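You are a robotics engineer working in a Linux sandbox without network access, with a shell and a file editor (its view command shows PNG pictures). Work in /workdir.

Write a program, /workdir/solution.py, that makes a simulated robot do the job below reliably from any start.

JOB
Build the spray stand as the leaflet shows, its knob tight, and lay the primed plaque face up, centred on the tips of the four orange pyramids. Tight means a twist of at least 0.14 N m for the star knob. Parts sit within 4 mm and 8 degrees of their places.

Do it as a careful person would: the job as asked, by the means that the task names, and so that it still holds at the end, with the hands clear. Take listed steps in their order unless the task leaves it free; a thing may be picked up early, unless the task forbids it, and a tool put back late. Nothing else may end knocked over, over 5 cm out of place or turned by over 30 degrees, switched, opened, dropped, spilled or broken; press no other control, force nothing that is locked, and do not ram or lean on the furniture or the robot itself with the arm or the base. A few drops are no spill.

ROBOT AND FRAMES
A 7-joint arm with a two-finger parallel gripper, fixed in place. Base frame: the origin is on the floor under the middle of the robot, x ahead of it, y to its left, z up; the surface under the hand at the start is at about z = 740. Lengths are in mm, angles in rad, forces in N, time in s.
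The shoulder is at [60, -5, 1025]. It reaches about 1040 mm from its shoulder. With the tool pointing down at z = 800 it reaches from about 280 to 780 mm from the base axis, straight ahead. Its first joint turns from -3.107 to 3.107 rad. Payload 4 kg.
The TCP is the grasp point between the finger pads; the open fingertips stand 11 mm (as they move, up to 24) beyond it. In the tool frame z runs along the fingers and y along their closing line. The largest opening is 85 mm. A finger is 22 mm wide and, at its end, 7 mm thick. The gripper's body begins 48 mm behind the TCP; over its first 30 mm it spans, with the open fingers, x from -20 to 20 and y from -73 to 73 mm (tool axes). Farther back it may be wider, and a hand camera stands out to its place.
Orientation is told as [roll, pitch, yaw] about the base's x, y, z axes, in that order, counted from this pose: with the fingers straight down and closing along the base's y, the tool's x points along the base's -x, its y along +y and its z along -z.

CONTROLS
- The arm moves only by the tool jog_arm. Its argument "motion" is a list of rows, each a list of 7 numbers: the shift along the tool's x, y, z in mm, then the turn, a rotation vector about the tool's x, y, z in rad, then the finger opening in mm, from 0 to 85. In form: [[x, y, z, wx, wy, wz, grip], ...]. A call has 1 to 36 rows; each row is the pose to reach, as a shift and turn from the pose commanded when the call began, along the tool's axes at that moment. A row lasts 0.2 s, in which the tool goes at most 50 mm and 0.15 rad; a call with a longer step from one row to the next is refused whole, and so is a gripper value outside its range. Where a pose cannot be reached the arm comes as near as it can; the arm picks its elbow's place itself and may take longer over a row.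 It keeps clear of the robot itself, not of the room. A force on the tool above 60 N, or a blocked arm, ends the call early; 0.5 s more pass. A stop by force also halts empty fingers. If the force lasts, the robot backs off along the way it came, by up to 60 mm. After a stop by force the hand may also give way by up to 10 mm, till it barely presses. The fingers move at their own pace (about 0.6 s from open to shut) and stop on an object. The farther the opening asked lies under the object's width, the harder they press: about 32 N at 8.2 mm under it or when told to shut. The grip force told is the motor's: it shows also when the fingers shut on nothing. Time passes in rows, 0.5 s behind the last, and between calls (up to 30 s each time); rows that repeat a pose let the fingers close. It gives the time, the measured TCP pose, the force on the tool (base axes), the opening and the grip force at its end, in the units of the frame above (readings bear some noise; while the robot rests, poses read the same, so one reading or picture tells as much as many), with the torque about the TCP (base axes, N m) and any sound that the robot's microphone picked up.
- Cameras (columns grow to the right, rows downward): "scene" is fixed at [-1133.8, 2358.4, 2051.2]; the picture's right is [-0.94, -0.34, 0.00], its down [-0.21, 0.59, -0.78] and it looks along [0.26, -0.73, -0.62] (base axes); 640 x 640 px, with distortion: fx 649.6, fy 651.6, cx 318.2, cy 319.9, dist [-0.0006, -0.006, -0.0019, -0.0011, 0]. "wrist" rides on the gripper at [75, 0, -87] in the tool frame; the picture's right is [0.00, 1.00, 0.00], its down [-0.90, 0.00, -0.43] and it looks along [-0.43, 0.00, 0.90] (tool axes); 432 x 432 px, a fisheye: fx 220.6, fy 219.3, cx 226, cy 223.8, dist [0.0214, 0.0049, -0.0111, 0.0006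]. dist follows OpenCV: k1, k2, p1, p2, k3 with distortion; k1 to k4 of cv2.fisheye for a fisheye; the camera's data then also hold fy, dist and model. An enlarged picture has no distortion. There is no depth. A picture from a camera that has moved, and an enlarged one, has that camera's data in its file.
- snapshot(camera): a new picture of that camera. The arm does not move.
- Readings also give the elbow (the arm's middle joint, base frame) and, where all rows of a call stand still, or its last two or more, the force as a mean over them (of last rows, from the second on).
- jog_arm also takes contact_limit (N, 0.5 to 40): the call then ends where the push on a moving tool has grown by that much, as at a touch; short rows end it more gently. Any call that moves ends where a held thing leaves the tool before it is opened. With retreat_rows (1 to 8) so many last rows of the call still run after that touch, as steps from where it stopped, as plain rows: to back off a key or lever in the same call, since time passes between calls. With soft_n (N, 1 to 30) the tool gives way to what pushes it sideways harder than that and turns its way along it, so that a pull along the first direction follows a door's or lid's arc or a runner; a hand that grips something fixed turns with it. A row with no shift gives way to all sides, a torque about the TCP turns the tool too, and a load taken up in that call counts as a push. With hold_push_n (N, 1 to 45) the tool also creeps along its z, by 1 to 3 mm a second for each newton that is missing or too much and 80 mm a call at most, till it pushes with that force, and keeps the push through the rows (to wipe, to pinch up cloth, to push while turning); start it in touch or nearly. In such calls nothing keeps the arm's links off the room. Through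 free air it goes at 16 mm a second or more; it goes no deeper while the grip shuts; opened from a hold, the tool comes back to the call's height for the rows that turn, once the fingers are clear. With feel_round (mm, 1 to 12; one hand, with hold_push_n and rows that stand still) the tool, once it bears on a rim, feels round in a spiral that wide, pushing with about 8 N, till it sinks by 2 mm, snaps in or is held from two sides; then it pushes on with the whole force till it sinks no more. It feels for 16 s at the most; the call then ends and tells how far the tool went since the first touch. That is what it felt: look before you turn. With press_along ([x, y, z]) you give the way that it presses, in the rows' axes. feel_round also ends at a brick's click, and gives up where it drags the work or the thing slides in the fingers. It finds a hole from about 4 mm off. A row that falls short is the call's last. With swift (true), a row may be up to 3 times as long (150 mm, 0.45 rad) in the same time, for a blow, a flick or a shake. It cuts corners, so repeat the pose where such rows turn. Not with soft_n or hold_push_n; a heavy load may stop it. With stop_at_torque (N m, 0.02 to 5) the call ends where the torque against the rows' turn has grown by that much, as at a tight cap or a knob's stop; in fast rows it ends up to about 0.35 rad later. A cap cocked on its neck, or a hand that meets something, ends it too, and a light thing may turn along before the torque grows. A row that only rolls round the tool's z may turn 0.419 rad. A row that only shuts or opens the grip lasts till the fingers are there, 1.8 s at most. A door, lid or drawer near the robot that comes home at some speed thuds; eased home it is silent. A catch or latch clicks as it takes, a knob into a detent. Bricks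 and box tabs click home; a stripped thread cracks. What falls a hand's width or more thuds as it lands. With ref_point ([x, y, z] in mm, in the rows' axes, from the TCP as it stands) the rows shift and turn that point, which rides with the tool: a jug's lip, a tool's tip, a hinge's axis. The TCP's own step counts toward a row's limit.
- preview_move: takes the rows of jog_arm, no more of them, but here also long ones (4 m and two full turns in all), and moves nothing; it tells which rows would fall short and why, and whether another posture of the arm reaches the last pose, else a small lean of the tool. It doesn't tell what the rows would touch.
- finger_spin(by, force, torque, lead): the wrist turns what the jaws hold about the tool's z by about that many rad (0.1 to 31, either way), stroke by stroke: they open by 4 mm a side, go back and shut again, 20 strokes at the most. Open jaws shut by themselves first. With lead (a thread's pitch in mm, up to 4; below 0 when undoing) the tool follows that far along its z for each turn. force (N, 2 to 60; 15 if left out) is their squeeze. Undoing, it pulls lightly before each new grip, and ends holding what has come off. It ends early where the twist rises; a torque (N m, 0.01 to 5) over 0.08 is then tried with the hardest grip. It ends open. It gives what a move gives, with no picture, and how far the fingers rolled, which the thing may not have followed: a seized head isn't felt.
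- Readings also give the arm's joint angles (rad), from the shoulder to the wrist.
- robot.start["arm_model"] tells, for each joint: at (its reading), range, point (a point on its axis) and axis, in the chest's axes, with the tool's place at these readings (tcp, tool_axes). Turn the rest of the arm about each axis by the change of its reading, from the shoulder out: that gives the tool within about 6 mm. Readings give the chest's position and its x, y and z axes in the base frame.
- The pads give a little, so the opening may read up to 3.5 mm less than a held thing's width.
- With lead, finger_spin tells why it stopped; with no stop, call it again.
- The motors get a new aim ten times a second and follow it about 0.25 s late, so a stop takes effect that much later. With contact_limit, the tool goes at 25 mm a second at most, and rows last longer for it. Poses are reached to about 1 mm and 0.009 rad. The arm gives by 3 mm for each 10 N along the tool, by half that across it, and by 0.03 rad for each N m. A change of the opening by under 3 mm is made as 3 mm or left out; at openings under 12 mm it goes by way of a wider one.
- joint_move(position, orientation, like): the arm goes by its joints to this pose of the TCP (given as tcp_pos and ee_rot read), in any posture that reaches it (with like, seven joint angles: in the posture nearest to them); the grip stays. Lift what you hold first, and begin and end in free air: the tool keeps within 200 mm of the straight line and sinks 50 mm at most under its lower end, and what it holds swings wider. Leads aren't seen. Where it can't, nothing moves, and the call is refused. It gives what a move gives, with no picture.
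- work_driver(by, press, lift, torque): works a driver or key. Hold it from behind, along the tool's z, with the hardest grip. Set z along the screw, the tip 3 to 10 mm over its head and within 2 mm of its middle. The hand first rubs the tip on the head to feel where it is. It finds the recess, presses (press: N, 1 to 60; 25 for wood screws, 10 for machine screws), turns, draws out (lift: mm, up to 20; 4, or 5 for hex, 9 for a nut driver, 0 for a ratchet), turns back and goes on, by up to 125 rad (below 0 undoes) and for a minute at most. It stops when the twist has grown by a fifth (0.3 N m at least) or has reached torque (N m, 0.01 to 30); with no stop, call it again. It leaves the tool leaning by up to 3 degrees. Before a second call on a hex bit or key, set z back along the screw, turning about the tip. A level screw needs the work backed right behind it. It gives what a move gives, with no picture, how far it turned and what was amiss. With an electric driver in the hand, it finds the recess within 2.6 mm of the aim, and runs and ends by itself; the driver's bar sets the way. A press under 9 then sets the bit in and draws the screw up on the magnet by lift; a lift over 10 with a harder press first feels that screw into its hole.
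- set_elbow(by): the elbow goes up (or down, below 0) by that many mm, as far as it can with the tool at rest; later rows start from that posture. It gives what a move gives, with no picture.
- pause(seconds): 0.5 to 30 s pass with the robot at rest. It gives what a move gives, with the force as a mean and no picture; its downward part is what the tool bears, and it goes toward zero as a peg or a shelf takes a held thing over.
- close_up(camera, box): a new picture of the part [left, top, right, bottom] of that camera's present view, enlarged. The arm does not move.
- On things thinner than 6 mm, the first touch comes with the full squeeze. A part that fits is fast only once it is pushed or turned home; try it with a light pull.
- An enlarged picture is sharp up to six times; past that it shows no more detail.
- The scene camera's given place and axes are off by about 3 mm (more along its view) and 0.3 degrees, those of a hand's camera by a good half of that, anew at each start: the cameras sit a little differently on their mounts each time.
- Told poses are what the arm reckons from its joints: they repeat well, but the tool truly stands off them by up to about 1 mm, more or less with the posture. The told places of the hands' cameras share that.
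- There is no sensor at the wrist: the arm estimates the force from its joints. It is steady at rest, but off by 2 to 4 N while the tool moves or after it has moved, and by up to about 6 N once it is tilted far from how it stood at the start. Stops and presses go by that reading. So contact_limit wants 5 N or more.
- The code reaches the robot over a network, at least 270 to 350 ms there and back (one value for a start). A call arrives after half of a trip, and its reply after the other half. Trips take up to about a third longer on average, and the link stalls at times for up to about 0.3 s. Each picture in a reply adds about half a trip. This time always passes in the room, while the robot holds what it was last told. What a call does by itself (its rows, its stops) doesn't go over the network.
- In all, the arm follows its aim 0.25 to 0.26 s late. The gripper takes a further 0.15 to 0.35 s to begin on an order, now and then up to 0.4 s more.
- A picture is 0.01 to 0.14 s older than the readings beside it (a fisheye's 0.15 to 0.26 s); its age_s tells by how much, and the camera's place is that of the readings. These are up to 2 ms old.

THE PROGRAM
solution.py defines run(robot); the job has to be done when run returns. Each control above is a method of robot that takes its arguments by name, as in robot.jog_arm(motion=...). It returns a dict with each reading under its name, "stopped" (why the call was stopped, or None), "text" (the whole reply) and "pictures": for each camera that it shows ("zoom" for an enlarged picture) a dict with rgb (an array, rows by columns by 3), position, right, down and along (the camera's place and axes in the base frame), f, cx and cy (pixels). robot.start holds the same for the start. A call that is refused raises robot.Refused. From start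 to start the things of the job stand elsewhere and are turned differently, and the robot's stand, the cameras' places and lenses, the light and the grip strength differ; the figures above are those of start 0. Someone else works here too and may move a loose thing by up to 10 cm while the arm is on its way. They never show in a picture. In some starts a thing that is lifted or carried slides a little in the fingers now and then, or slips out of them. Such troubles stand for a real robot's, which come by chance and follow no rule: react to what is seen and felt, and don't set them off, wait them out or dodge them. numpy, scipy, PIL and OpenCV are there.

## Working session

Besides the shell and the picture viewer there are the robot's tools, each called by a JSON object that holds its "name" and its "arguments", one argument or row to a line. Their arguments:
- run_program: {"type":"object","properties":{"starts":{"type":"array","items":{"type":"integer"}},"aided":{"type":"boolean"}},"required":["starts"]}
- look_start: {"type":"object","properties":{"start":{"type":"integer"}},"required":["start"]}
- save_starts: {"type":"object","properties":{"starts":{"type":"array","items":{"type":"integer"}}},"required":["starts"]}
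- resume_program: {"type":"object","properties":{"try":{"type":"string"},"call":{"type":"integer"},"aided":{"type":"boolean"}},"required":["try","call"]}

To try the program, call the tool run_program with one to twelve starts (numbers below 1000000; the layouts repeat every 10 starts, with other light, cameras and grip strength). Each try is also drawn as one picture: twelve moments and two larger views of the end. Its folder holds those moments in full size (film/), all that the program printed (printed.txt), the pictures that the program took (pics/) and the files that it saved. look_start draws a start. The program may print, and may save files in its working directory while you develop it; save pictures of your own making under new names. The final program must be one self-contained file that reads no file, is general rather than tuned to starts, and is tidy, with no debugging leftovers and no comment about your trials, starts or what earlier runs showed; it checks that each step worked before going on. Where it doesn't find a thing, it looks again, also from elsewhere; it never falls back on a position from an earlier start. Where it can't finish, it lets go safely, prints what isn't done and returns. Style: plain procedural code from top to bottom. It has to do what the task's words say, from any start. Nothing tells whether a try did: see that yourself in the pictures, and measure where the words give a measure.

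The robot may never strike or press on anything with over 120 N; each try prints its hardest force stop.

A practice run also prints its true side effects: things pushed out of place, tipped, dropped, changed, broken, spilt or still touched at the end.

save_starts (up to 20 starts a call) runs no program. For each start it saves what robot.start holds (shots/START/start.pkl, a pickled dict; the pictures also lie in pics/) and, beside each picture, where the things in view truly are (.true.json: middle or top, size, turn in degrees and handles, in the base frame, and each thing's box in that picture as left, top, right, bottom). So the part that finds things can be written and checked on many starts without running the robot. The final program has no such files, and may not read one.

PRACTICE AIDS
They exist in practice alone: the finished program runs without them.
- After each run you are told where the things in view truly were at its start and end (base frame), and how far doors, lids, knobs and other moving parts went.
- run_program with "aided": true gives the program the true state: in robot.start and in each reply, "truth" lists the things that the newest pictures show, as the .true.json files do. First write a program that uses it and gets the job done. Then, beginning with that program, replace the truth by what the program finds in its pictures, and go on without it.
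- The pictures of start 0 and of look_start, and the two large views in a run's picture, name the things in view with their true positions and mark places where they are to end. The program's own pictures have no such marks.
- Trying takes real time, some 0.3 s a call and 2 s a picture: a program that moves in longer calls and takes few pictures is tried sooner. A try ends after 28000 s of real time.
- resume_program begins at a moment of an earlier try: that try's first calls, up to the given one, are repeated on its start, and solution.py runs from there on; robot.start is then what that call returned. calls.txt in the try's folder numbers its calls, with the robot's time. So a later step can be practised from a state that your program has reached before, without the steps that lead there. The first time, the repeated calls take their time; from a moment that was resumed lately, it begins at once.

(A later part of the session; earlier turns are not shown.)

```bash
cd /workdir; cat src/f_grasp.py
```

```text
# ---------------------------------------------------------------- planning grips

STANDOFF, HARDEST = 45.0, 9.0
# The stages by which a part is brought upright, from the last one back: what of it points up
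# as it is let go, and the leans of the grips by which it must then be easy to take again.
ARM_STAGES = [(UP, [0]), ((0, 0.707, 0.707), []), ((0, 0.996, -0.087), [0]), (-UP, [180])]
STAGES = {"column": [(UP, [0]), ((1, 0, 0), [40, 45, 50])], "blue arm": ARM_STAGES, "white arm": ARM_STAGES,
          "knob": [(UP, [0]), ((0, 0.5, 0.866), []), ((0, 1, 0), [45, 60]), (-UP, [130])],
          "pyramid": [(UP, [0]), ((0.375, 0, 0.927), []), (SHAPES["pyramid"]["rests"][1], [-65])],
          "plaque": [(UP, [0]), ((1, 0, 0), [45, -45]), ((-1, 0, 0), [45, -45]), (-UP, [135, -135])]}


def grip(cost, tip, yaw, width, lean=0, roll=0):
    """Two ways, the camera on either side, to hold a part with the fingertips round its point `tip`."""
    frame = shift(*tip) @ turn(0, 0, yaw * DEG) @ DOWN @ turn(roll * DEG, 0, 0) @ turn(0, lean * DEG, 0)
    return [{"cost": cost, "width": width, "lean": lean,
             "hold": inverse(frame @ turn(0, 0, flip) @ shift(0, 0, -fingertip(width)))} for flip in (0, PI)]


def corner_drop(lean):
    return 11 * abs(np.sin(lean * DEG))


def arm_grips(top, under, leans):
    """Across the middle or beside it, from above or below; and across the thickness of an arm on its side."""
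    grips = [g for lean in leans for g in grip(lean / 8, (0, 0, top + corner_drop(lean)), 0, 34, lean)]
    grips += grip(2, (0, 0, under), 0, 34, 180) + grip(3, (27, 0, 4), 0, 34) + grip(3, (27, 0, 15), 0, 34, 180)
    for lean in (20, 35, 50):
        depth = 2.5 + corner_drop(lean)
        for cost, x, way in ((3, 0, lean), (4, 22, lean), (4, 22, -lean)):
            grips += grip(cost + lean / 50, (x, 0, depth), 0, 34, way)
            grips += grip(cost + lean / 50, (x, 0, ARM - depth), 0, 34, 180 - way)
    for side in (1, -1):
        grips += grip(4, (27, 0, 9.5), 0, 36, 180, 15 * side) + grip(4, (27, 0, 8), 0, 36, 0, 15 * side)
        grips += [g for lean in (0, 30, -30) for g in grip(2 + abs(lean) / 30, (33, 0, 10), 0, ARM, lean, 90 * side)]
    return grips


GRIPS = {
    "column": [g for lean in (0, 15, 30, 40, 45, 50) for depth in (17, 23)
               for g in grip(lean / 25 + (depth == 17) * lean / 60, (0, 0, COLUMN / 2 - depth), 0, 34, lean)]
    + grip(2, (-8, 0, 0), 0, 34, 90),
    "blue arm": arm_grips(2.5, 14, (0, 15, 30)),
    "white arm": arm_grips(22, 24, (0, 12)),
    "knob": [g for lean in (0, 15, 30) for yaw, width in ((0, 33), (15, 34.5), (30, 36), (45, 34.5))
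             for g in grip(lean / 15 + 0.3 * (yaw > 0), (0, 0, 5 + corner_drop(lean) / 2), yaw, width, lean)]
    + [g for lean, z in ((45, 10.3), (60, 11.5), (90, 10.5), (130, 7))
       for g in grip(3, (4.5, 2.6, z), 30, 35.5, lean)] + grip(3, (0, 0, 11.5), 30, 35.5, 180),
    # A standing pyramid is held by a ridge and the arch across from it, a fallen one by its top leg.
    "pyramid": [g for cost, tip, width, lean, roll in (
        (0, (2.2, 0, 16.4), 30, 0, -30), (1, (2.9, 0, 13.7), 31, 0, -20),
        (2, (2.5, 0, 15.3), 30.5, 15, -26), (2, (2.5, 0, 15.3), 30.5, -15, -26),
        (3, (2.4, 0, 15), 30.5, 0, -20), (5, (2, 0, 16.2), 30, 0, -20), (5, (0.9, 0, 18.9), 30, 0, -32.5))
        for g in grip(cost, tip, 90, width, lean, roll)]
    + [g for cost, tip, lean in (
        (2, (17.1, -1.1, -1.3), -65), (2, (13, -0.5, 0.5), -90), (2.5, (16.8, -0.3, 6.7), -110),
        (3, (16.8, -0.3, 6.7), -128), (4, (16.8, -0.3, 6.7), -145)) for g in grip(cost, tip, -6.3, 14, lean, -5.8)],
    "plaque": [g for lean in (0, -15, 15, -30, 30) for x, y, yaw in ((0, 72.8, 0), (-56.3, 27, 90), (56.3, 27, 90))
               for g in grip(abs(lean) / 25 + yaw / 180, (x, y, 2.5 + corner_drop(lean)), yaw, 33, lean)]
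    + [g for lean, z in ((45, 10.3), (-45, 10.3), (135, 9.5), (-135, 9.5), (180, 16.5))
       for g in grip(2, (0, 72.8, z), 0, 33, lean)]
    # A plaque on edge is held across its thickness.
    + [g for side in (1, -1) for cost, x, y, yaw in (
        (3, 51, -10, 90), (4, 51, -50, 90), (4, 53, 40, 90), (4.5, 50, -66, 45), (4.5, 52, 68, 135))
       for g in grip(cost, (side * x, y, PLAQUE / 2), side * yaw, PLAQUE, 0, 90)]}


def room_among(things):
    """For margins from wide to narrow: a cost, the tops of the things, and the floor under those that are aloft."""
    top, floor = height_map(things), height_map([t for t in things if not aloft(t)])
    return [(cost, widened(top, margin), widened(floor, margin))
            for cost, margin in ((0, 12), (0.4, 8), (1.2, 4), (3, 2))]


def clearance(points, top, floor):
    """Like headroom, but low points may pass under what is aloft."""
    cells, z = cells_of(points), points[:, 2]
    return (z - np.where(z < NOW["table"] + CEILING - 4, floor[cells], top[cells])).min()


def crowding(room, T, width, opening):
    """0 if the hand has ample room at T and on its way there, more if it has little; infinite if none."""
    wide = hand_shape(opening)["skin"]
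    points = apply(T, np.vstack([hand_shape(width)["skin"], wide, wide - [0, 0, STANDOFF / 2]]))
    for cost, top, floor in room:
        if clearance(points, top, floor) > 1.2 and headroom(top, T @ shift(0, 0, -STANDOFF), wide) > 1.2:
            return cost
    return np.inf


def easiest(poses, way, room):
    """Of several poses of a part, the first preferred, the one that is easiest for this grip: (cost, pose, opening)."""
    options, best = [], (np.inf, None, None)
    for pose in poses:
        T = pose @ inverse(way["hold"])
        if T[2, 2] < -0.05:
            misses = sum(apart(T, F)[0] < 10 and abs(T[:3, 1] @ F[:3, 1]) > 0.98 for F in NOW["misses"])
            slant = 1 + T[2, 2] + 8 * (1 + T[2, 2]) ** 4
            cost = strain(T) + strain(raised(T @ shift(0, 0, -STANDOFF), 30)) + slant + 1.5 * misses
            options.append((cost + length((pose - poses[0])[:3, 3]) / 200, pose, T))
    for cost, pose, T in sorted(options, key=lambda o: o[0]):
        for extra, opening in ((0, way["width"] + 15), (1, way["width"] + 8)):
            if cost + extra < best[0]:
                total = cost + extra + crowding(room, T, way["width"], opening)
                best = min(best, (total, pose, opening), key=lambda o: o[0])
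    return best


def plan(thing, goals, obstacles, upright_grip=False):
    """The best way to take a thing and to set it down at one of the goals; its cost is infinite if there is none."""
    shape, room, best = SHAPES[thing["kind"]], room_among(obstacles), {"cost": np.inf}
    sunk = -headroom(height_map([]), thing["pose"], shape["corners"])
    starts = [raised(thing["pose"], sunk * (0 < sunk < 3)) @ twin for twin in shape["twins"]]
    goals = [goal @ twin for goal in goals for twin in shape["twins"]]
    for way in sorted(GRIPS[thing["kind"]], key=lambda g: g["cost"]):
        if way["cost"] < best["cost"] and not (upright_grip and way["lean"]):
            taking, start, opening = easiest(starts, way, room)
            if way["cost"] + taking < best["cost"]:
                leaving, goal, release = easiest(goals, way, room)
                if way["cost"] + taking + leaving < best["cost"]:
                    best = dict(way, cost=way["cost"] + taking + leaving, start=start, opening=opening,
                                goal=goal, release=release)
    return best


def stretch(place):
    """0 for a place at the easiest reach, more for one that is nearer or farther."""
    return abs(length((place - SHOULDER)[:2]) - 540) / 100


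def free_places(thing, up=UP):
    """Poses with this side up on the board or the table, well clear of the other things and of the stand to be."""
    shape, ground = SHAPES[thing["kind"]], height_map([])
    uneven = (widened(ground, 10) > -widened(-ground, 10)) | (ground > NOW["table"] + 20)
    space = distance_from(uneven | (height_map(others(thing) + stand_to_be()) > ground))
    bare, options = cv2.erode(np.uint8(NOW["bare"]), np.ones((21, 21))), []
    rest = with_up(shape, np.array(up), 0, np.zeros(3))
    rest = raised(rest, -apply(rest, shape["corners"])[:, 2].min())
    turned = [turn(0, 0, yaw_of(NOW["board"]) + k * PI / 4) @ rest
              for k in np.arange(0, 8, 0.5 if shape["large"] else 1)]
    turned = [T for k, T in enumerate(turned) if not any(alike(shape, T, U, 1, 0.1) for U in turned[:k])]
    for x, y in lattice(np.arange(-480, 481, 20), np.arange(-280, 101, 20)):
        place = apply(NOW["board"], np.array([x, y, 0]))
        place[2] = ground[cells_of(place)]
        cell = tuple(np.clip(np.rint((place[:2] - MAP[0, 0]) / MAP_CELL).astype(int), 0, len(MAP) - 1))
        distance = length((place - placed(thing, "middle"))[:2])
        if distance > 60 and space[cells_of(place)] > 15 and (place[2] > NOW["table"] + 5 or bare[cell]):
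            poses = [shift(*place) @ T for T in turned]
            clear = np.array([space[cells_of(apply(T, shape["edges"][::3, :3]))].min() for T in poses])
            if clear.max() > 6:
                cost = distance / 200 + stretch(place) + 60 / min(clear.max(), 50)
                options.append((cost, place, [T for T, c in zip(poses, clear) if c > max(6, clear.max() - 15)]))
    chosen = []
    for option in sorted(options, key=lambda o: o[0]):
        if len(chosen) < (24 if shape["large"] else 6) and all(length(option[1] - other[1]) > 55 for other in chosen):
            chosen.append(option)
    return [T for _, _, poses in chosen for T in poses]


def way_to_park(thing, obstacles):
    """A plan to move a thing to a free place, upright or as nearly so as can be; None if there is none."""
    kind, room = thing["kind"], room_among(obstacles + stand_to_be())
    for up, leans in STAGES[kind]:
        if up[2] < 1 and tilt_of(thing["pose"]) < np.arccos(up[2]) * (0.4 if SHAPES[kind]["large"] else 1) - 0.3:
            break
        ways = [way for way in GRIPS[kind] if way["lean"] in leans]
        goals = [T for T in free_places(thing, up) if not ways or any(
            easiest([T @ twin for twin in SHAPES[kind]["twins"]], way, room)[0] < 2.5 for way in ways)]
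        way = plan(thing, goals, obstacles)
        if way["cost"] < np.inf:
            return way
    return None


def way_to_push(thing, obstacles):
    """Tool poses between which the shut fingertips push a thing toward the open; None if there are none."""
    skin, middle, hollow = placed(thing, "skin"), placed(thing, "middle"), thing["kind"] == "pyramid"
    room, room_before = room_among(obstacles), room_among(obstacles + [thing])
    _, top, floor = room[-1]
    space = np.minimum(distance_from(top > skin[:, 2].min() + 18), 90) / 25
    frames = [turn(0, 0, side) @ turn(lean * DEG, 0, 0) @ turn(0, 0, heading) @ DOWN @ shift(0, 0, -fingertip(0))
              for lean in (0, 12, 25, 40, 55) for side in np.arange(12 if lean else 1) * PI / 6
              for heading in np.arange(8) * PI / 4]
    frames = [raised(T, -apply(T, hand_shape(0)["skin"])[:, 2].min()) for T in frames]
    frames = [(strain(shift(*middle) @ T) + 2 * (1 + T[2, 2]), T) for T in frames]
    options = []
    for way in at_height(circle(1, 16), 0):
        steps = np.arange(15, 151, 15)
        free = np.cumprod([clearance(skin + s * way, top, floor) > -3 for s in steps])
        ahead = skin[np.abs((skin - middle) @ np.cross(way, UP)) < 18]
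        behind = ((middle - ahead) @ way).max()
        start = middle - (behind + 17) * way
        if any(length((start - F[:3, 3])[:2]) < 20 for F in NOW["vain_pushes"]):
            continue
        for run in steps[free > 0][1::2]:
            end = middle + run * way
            gain = space[cells_of(end)] - space[cells_of(middle)] + stretch(middle) - stretch(end)
            options += [(cost + height / 8 + run / 60 + 3 * max(0, -T[:3, 2] @ way) - gain,
                         shift(*start[:2], skin[:, 2].min() + height) @ T, (run + 10 + hollow * (behind - 5)) * way)
                        for cost, T in frames for height in (3.5, 13) if gain > 0.3 and cost < np.inf]
    for _, T, run in sorted(options, key=lambda o: o[0]):
        if crowding(room_before[-2:], T, 0, 0) < np.inf and all(
                crowding(room[-2:], U, 0, 0) + strain(U) < np.inf for U in line(shift(*run) @ T, T, 12)):
            return T, shift(*run) @ T
    return None


# ---------------------------------------------------------------- taking and setting down

def approach(T, back, stages, limit=8):
    """Near T in stages from the side `back`, making up for the arm's lag. Returns how far off a touch stopped it."""
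    for left in stages:
        for _ in range(3):
            before, lag = tool_pose(), NOW["aim"][:3, 3] - tool_pose()[:3, 3]
            stopped = slide(shift(*lag + left * back) @ T, 10, contact_limit=limit)
            if not stopped or apart(before, tool_pose())[0] < 1.5:
                break
        if stopped:
            break
    return (tool_pose()[:3, 3] - T[:3, 3]) @ back


def seen_near(shape, T, place, radius, things):
    """Fit a shape that stands at about T to pictures of its edges round a place, taken from here."""
    edges = apply(T, shape["edges"][:, :3])
    views = looks_at(edges[length((edges - place)[:, :2]) < radius], 10)
    if not views:
        return T, 0.0
    return fit(shape, T, views, things, np.array([3, 3, 0.02, 2e-4, 2e-4, 0.1]), reaches=(3, 2, 1.5, 1, 0.7))[:2]


def aimed_anew(goal, radius):
    """A goal on the stand, put right by a look at the stand from where the hand is now."""
    foot = NOW["stand"][0]
    T, share = seen_near(joined_shape(NOW["stand"]), foot["pose"], goal[:3, 3], radius, others(*NOW["stand"]))
    moved = apply(T @ inverse(foot["pose"]), goal[:3, 3]) - goal[:3, 3]
    if share < 0.3 or length(moved) > 3:
        foot["known"] = False
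        raise Trouble("the stand is not where it was")
    return shift(*moved) @ goal


def check_hold():
    """Measure how the held thing sits in the fingers."""
    kind, tool = NOW["held"]["kind"], tool_pose()
    shape, guess = SHAPES[kind], tool @ NOW["hold"]
    edges = apply(NOW["hold"], shape["edges"][:, :3])
    views = looks_at(apply(tool, edges[length(edges[:, :2] - [20, 0]) < 62]), 10)
    views = [dict(view, hand=view["hand"][:1]) for view in views]
    loose = np.array([2, 0.6, 2, 0.03, 0.1, 0.3 if kind == "knob" else 0.03])
    best = fit(shape, guess, views, (), loose, tool)
    if best[1] < SURE:
        pivot, steps, askew = tool @ shift(0, 0, 15), np.arange(-15, 15.1, 1.5), np.array([-5, 0, 5])
        poses = [pivot @ turn(*angles * DEG) @ inverse(pivot) @ guess
                 for angles in lattice(askew, np.arange(-45, 46, 3), askew)]
        shifts = lattice(steps, [-1.5, 0, 1.5], steps) @ tool[:3, :3].T
        slid = best_fit(shape, poses, shifts, views, (), 8, loose=np.maximum(2 * loose, 0.1), axes=tool)
        best = max(best, slid, key=evidence)
    if best[1] < SURE - 0.2:
        raise Trouble(f"the {kind} doesn't sit in the fingers as it should")
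    NOW["hold"] = inverse(tool) @ best[0]


def grasp(thing, way):
    """Go to a thing, check that it is still there, and shut the fingers on it."""
    kind, T = thing["kind"], way["start"] @ inverse(way["hold"])
    standoff = T @ shift(0, 0, -STANDOFF)
    travel(raised(standoff, 25), way["opening"])
    thing["known"] = False
    if slide(standoff, contact_limit=8):
        NOW["misses"].append(T)
        raise Trouble(f"something is in the way over the {kind}")
    pose, share = seen_near(SHAPES[kind], way["start"], T[:3, 3], 75, others(thing))
    if share < SURE - 0.22 or apart(pose @ inverse(way["hold"]), T)[0] > 4:
        NOW["misses"].append(T)
        raise Trouble(f"the {kind} is not where it was")
    T = pose @ inverse(way["hold"])
    if approach(T, -T[:3, 2], (30, 12, 0)) < 2.5:
        set_gap(0)
    if abs(NOW["reply"]["finger_gap"] - way["width"]) > 3.5:
        NOW["misses"].append(T)
        set_gap(way["opening"])
        slide(standoff, 15)
        raise Trouble(f"the fingers missed the {kind}")
    NOW.update(held=thing, hold=way["hold"], width=way["width"], release=way["release"])


def take(thing, way):
    """Grasp a thing and lift it, first drawing it out if it lies under the cross arms."""
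    grasp(thing, way)
    skin = placed(thing, "skin")
    low = skin[skin[:, 2] < NOW["table"] + CEILING - 5]
    roofed = widened(height_map([t for t in others() if aloft(t)]), 6) > NOW["table"] + CEILING
    out = unit((thing["pose"] - NOW["stand"][0]["pose"])[:3, 3] * [1, 1, 0])
    needed = next((s for s in range(0, 120, 6) if not roofed[cells_of(low + s * out)].any()), 0)
    if needed:
        slide(raised(NOW["aim"], 3))
        slide(shift(*needed * out) @ NOW["aim"], 10, contact_limit=10)
    slide(raised(NOW["aim"], 20), 10)


def let_go():
    """Open the fingers and draw them back."""
    NOW["held"] = None
    set_gap(NOW["release"])
    slide(NOW["aim"] @ shift(0, 0, -STANDOFF), 15)


def hover(goal, height):
    """Carry the held thing to this height over its goal, and measure how it is held."""
    for _ in range(3):
        before = NOW["hold"]
        travel(raised(goal @ inverse(before), height))
        check_hold()
        if near(inverse(before), inverse(NOW["hold"]), 4, 0.08):
            return


def set_down(goal, in_dish=False):
    """Lower the held thing onto its goal, let go, and see where it has come to rest."""
    thing = NOW["held"]
    for leeway in (3.5, 12):
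        hover(goal, 26)
        aim = aimed_anew(goal, 50) if in_dish else goal
        if approach(aim @ inverse(NOW["hold"]), UP, (14, 5, 0), 6) < leeway:
            let_go()
            find(thing)
            return
    raise Trouble(f"the {thing['kind']} met something on its way down")


def push(thing, start, end):
    before = placed(thing, "middle")
    travel(raised(start @ shift(0, 0, -STANDOFF), 25), 0)
    thing["known"] = False
    if not slide(start @ shift(0, 0, -STANDOFF), contact_limit=8) and approach(start, -start[:3, 2], (12, 0)) < 6:
        approach(end, unit((start - end)[:3, 3]), (0,))
    run = (NOW["aim"] - start)[:3, 3] * [1, 1, 0]
    slide(shift(*-6 * unit(run)) @ NOW["aim"])
    slide(NOW["aim"] @ shift(0, 0, -STANDOFF), 15)
    thing["pose"] = shift(*run - 10 * unit(run)) @ thing["pose"]
    find(thing)
    if length(placed(thing, "middle") - before) < 8:
        NOW["vain_pushes"].append(start @ shift(0, 0, fingertip(0)))
        raise Trouble(f"the {thing['kind']} did not give way to a push")


def park(thing):
    """Move a thing to a free place. If it can't be taken, push it into the open or move what is in the way."""
    neighbours = [t for t in others(thing, *NOW["stand"]) if t["known"] and gap_between(t, thing) < 90]
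    for mover in [thing] + sorted(neighbours, key=lambda t: gap_between(t, thing)):
        without = others(thing, mover)
        if mover is not thing and not (way_to_park(thing, without) or way_to_push(thing, without)):
            continue
        way = way_to_park(mover, others(mover))
        if way:
            take(mover, way)
            return set_down(way["goal"])
        way = way_to_push(mover, others(mover))
        if way:
            return push(mover, *way)
    thing["known"] = False
    raise DeadEnd(f"there is no way to take the {thing['kind']}")


def fetch(thing, goals, upright_grip=False):
    """Take a thing so that it can be set down at one of the goals, which is returned."""
    for attempt in range(7):
        way = plan(thing, goals, others(thing), upright_grip)
        if way["cost"] < HARDEST + 3 * attempt:
            take(thing, way)
            return way["goal"]
        park(thing)
    raise Trouble(f"there is no way to bring the {thing['kind']} to its place")
```

```bash
cd /workdir; cat dev/trace.py dev/x_resume.py; ls runs | tail -20; grep -n -i "finger_spin" runs/057_start1145/log.txt runs/057_start1153/log.txt runs/057_start74/log.txt
```

```text
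# ---- dev tracing
import pickle, time, builtins, traceback, os
LOG=open('log.txt','w'); T00=time.process_time(); COUNT=[0]; WALL=time.time(); KEEP=[]
np.set_printoptions(precision=2,suppress=True,linewidth=200)
def log(*a): builtins.print('%5.0f'%NOW['reply'].get('clock',0) if 'reply' in NOW else '',*a,file=LOG,flush=True)
def print(*a): log('PRINT',*a,'[call %d]'%NOW['robot'].n); builtins.print(*a)
def ps(T): return '[%.1f %.1f %.1f | yaw %.1f tilt %.1f]'%(*T[:3,3],yaw_of(T)/DEG,tilt_of(T)/DEG)
def kind_of(shape): return next((k for k,s in SHAPES.items() if s is shape),'stand')
def overlay(view,shape,T,things=()):
    im=(255*(view['rgb'][...,::-1]/255.)**0.7).astype(np.uint8).copy(); bl=view['hand']+bodies_of(things)
    _,px,_,_=seen_edges(view,shape,T,bl); _,off,clear,_=match_edges(view,shape,T,bl,1.0)
    hits=np.minimum(1,2*clear)*np.exp(-(off/(0.55+shape['radius']/300))**2)
    for (u,v),h in zip(px,hits): cv2.circle(im,(int(round(u*8)),int(round(v*8))),8,(0,255,0) if h>.5 else (0,0,255),-1,cv2.LINE_AA,3)
    return im
def dump(tag,shape,T,views,things,share,guess,extra=''):
    COUNT[0]+=1; name='v%03d_%s_%s'%(COUNT[0],tag,kind_of(shape).replace(' ','_'))
    if views: cv2.imwrite(name+'.jpg',np.hstack([overlay(v,shape,T,things) for v in views]))
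    log(name,'share %.2f'%share,ps(T),'d',(apply(T,shape['middle'])-apply(guess,shape['middle'])).round(1),'rot',(rotvec(T@inverse(guess))/DEG).round(1),'n',len(views),extra)
    pickle.dump(dict(tag=tag,kind=kind_of(shape),T=T,guess=guess,things=[dict(t) for t in things],stand=[dict(t) for t in NOW.get('stand',[])],gap=NOW['reply']['finger_gap'],held=NOW['held'] and (NOW['held']['kind'],NOW['hold']),
        views=[{k:x for k,x in v.items() if k not in('hand','slopes','maps','colours')} for v in views]),open(name+'.pkl','wb'))
def save_state(tag):
    pickle.dump({k:v for k,v in NOW.items() if k not in ('robot','reply')},open('state_%s_%d.pkl'%(tag,NOW['robot'].n),'wb'))
_locate=locate
def locate(shape,guess,views,things):
    t=time.process_time(); T,q=_locate(shape,guess,views,things); dump('locate',shape,T,views,things,q,guess,'%.0fs'%(time.process_time()-t)); return T,q
_fit=fit; FITS=[]
def fit(shape,T,views,*a,**k):
    r=_fit(shape,T,views,*a,**k); FITS.append((r,views)); del FITS[:-30]; return r
_seen_near=seen_near
def seen_near(shape,T,place,radius,things):
    FITS.clear(); U,q=_seen_near(shape,T,place,radius,things); dump('near',shape,U,FITS[-1][1] if FITS else [],things,q,T); return U,q
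_check_hold=check_hold
def check_hold():
    FITS.clear(); H=NOW['hold']; sh=SHAPES[NOW['held']['kind']]
    try: _check_hold()
    finally:
        r,views=max(FITS,key=lambda f:f[0][2]); N=inverse(tool_pose())@r[0]
        dump('hold',sh,r[0],views,[],r[1],tool_pose()@H,'gap %.1f'%NOW['reply']['finger_gap'])
_plan=plan
def plan(thing,*a,**k):
    t=time.process_time(); w=_plan(thing,*a,**k)
    log('plan',thing['kind'],ps(thing['pose']),'cost %.2f'%w['cost'],*([] if w['cost']==np.inf else ['lean',w['lean'],'w',w['width'],w['opening'],w['release'],'goal',ps(w['goal'])]),'%.1fs'%(time.process_time()-t)); return w
_jog=jog
def jog(poses,gap=None,**o):
    r=_jog(poses,gap,**o)
    if r or o or gap is not None: log('  jog',len(poses),gap,o,'err',(tool_pose()-poses[-1])[:3,3].round(1),'F',NOW['reply']['wrist_force'],'gap',NOW['reply']['finger_gap'],r and r[:70])
    return r
_spot=spot
def spot(kind,views,count,*a):
    r=_spot(kind,views,count,*a); log('spot',kind,[('%.2f'%s,ps(T)) for s,T in r]); return r
_find_parts=find_parts
def find_parts():
    _find_parts(); log('board',ps(NOW['board']),'table',NOW['table'],'mount',NOW['mount'][:3,3])
class Spy:
    def __init__(s,r): s.r=r; s.start=r.start; s.Refused=r.Refused; s.n=0
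    def __getattr__(s,k):
        def f(**a):
            if time.time()-WALL>globals().get('MINUTES',25)*60: raise RuntimeError('watchdog')
            s.n+=1; r=getattr(s.r,k)(**a)
            if k=='finger_spin': log('call',s.n,'spin',a,r['tcp_pos'],r['finger_gap'],r['stopped'],[l for l in r['text'].split('\n') if 'roll' in l or 'sound' in l])
            elif 'sound' in r.get('text',''): log('call',s.n,[l for l in r['text'].split('\n') if 'sound' in l])
            if 'feel_round' in a: log('FEEL',r['text'][:400].replace('\n',' | '))
            if 'left the tool' in str(r.get('stopped')): log('SLIP at',r['tcp_pos'],'gap',r['finger_gap'],r['stopped'])
            return r
        return f
def _step(name):
    inner=globals()[name]
    def f(*a,**k):
        log('==== STEP',name,[x['kind'] if isinstance(x,dict) else x for x in a],'after call',NOW['robot'].n)
        if name not in ('park','put_down'): save_state(name)
        return inner(*a,**k)
    globals()[name]=f
for _n in ('slip_over_post','screw_on_knob','set_pyramids','lay_plaque','park','put_down'): _step(_n)
_run=run
def run(robot):
    try: _run(Spy(robot))
    except Exception: print(traceback.format_exc()[-900:])
    log('cpu %.0f'%(time.process_time()-T00),'calls',NOW['robot'].n)
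    for t in NOW['things']: log('END',t['kind'],ps(t['pose']))
_spot_leaning=spot_leaning
def spot_leaning(thing,views,count):
    t=time.process_time(); r=_spot_leaning(thing,views,count); COUNT[0]+=1
    log('v%03d_leaning'%COUNT[0],thing['kind'],[(apply(T,SHAPES[thing['kind']]['middle']).round().tolist(),T[2,:3].round(1).tolist()) for T in r],'%.0fs'%(time.process_time()-t))
    pickle.dump(dict(thing=NOW['things'].index(thing) if False else [k for k,x in enumerate(NOW['things']) if x is thing][0],now={k:v for k,v in NOW.items() if k not in ('robot','reply')},gap=NOW['reply']['finger_gap'],
        views=[{k:x for k,x in v.items() if k not in('hand','slopes','maps','colours')} for v in views]),open('v%03d_leaning.pkl'%COUNT[0],'wb'))
    return r


# ---- dev: go on from a saved state
import pickle, glob
def load_state(path):
    NOW.setdefault('vain_pushes',[])
    st=pickle.load(open(path,'rb')); NOW.update(st); NOW['reply']=NOW['robot'].start
_left=do_what_is_left
def do_what_is_left():
    if not NOW['ready']:
        load_state(STATE); log('state',STATE)
        if 'hook' in globals(): hook()
    _left()
_run0=run
def run(robot):
    global STATE
    if 'STATES' in globals():
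        STATE=min(STATES,key=lambda p:length(pickle.load(open(p,'rb'))['aim'][:3,3]-robot.start['tcp_pos']))
    robot.start.setdefault('pictures',{})
    robot.start['pictures']['wrist']=pickle.load(open(STATE,'rb'))['lens']
    _run0(robot)
052_start1138
052_start1145
052_start1148
052_start1153
053_start1138
054_start1138
055_start62
056_start65
057_start1010
057_start1013
057_start1079
057_start1084
057_start1095
057_start1096
057_start1132
057_start1138
057_start1145
057_start1148
057_start1153
057_start74
```

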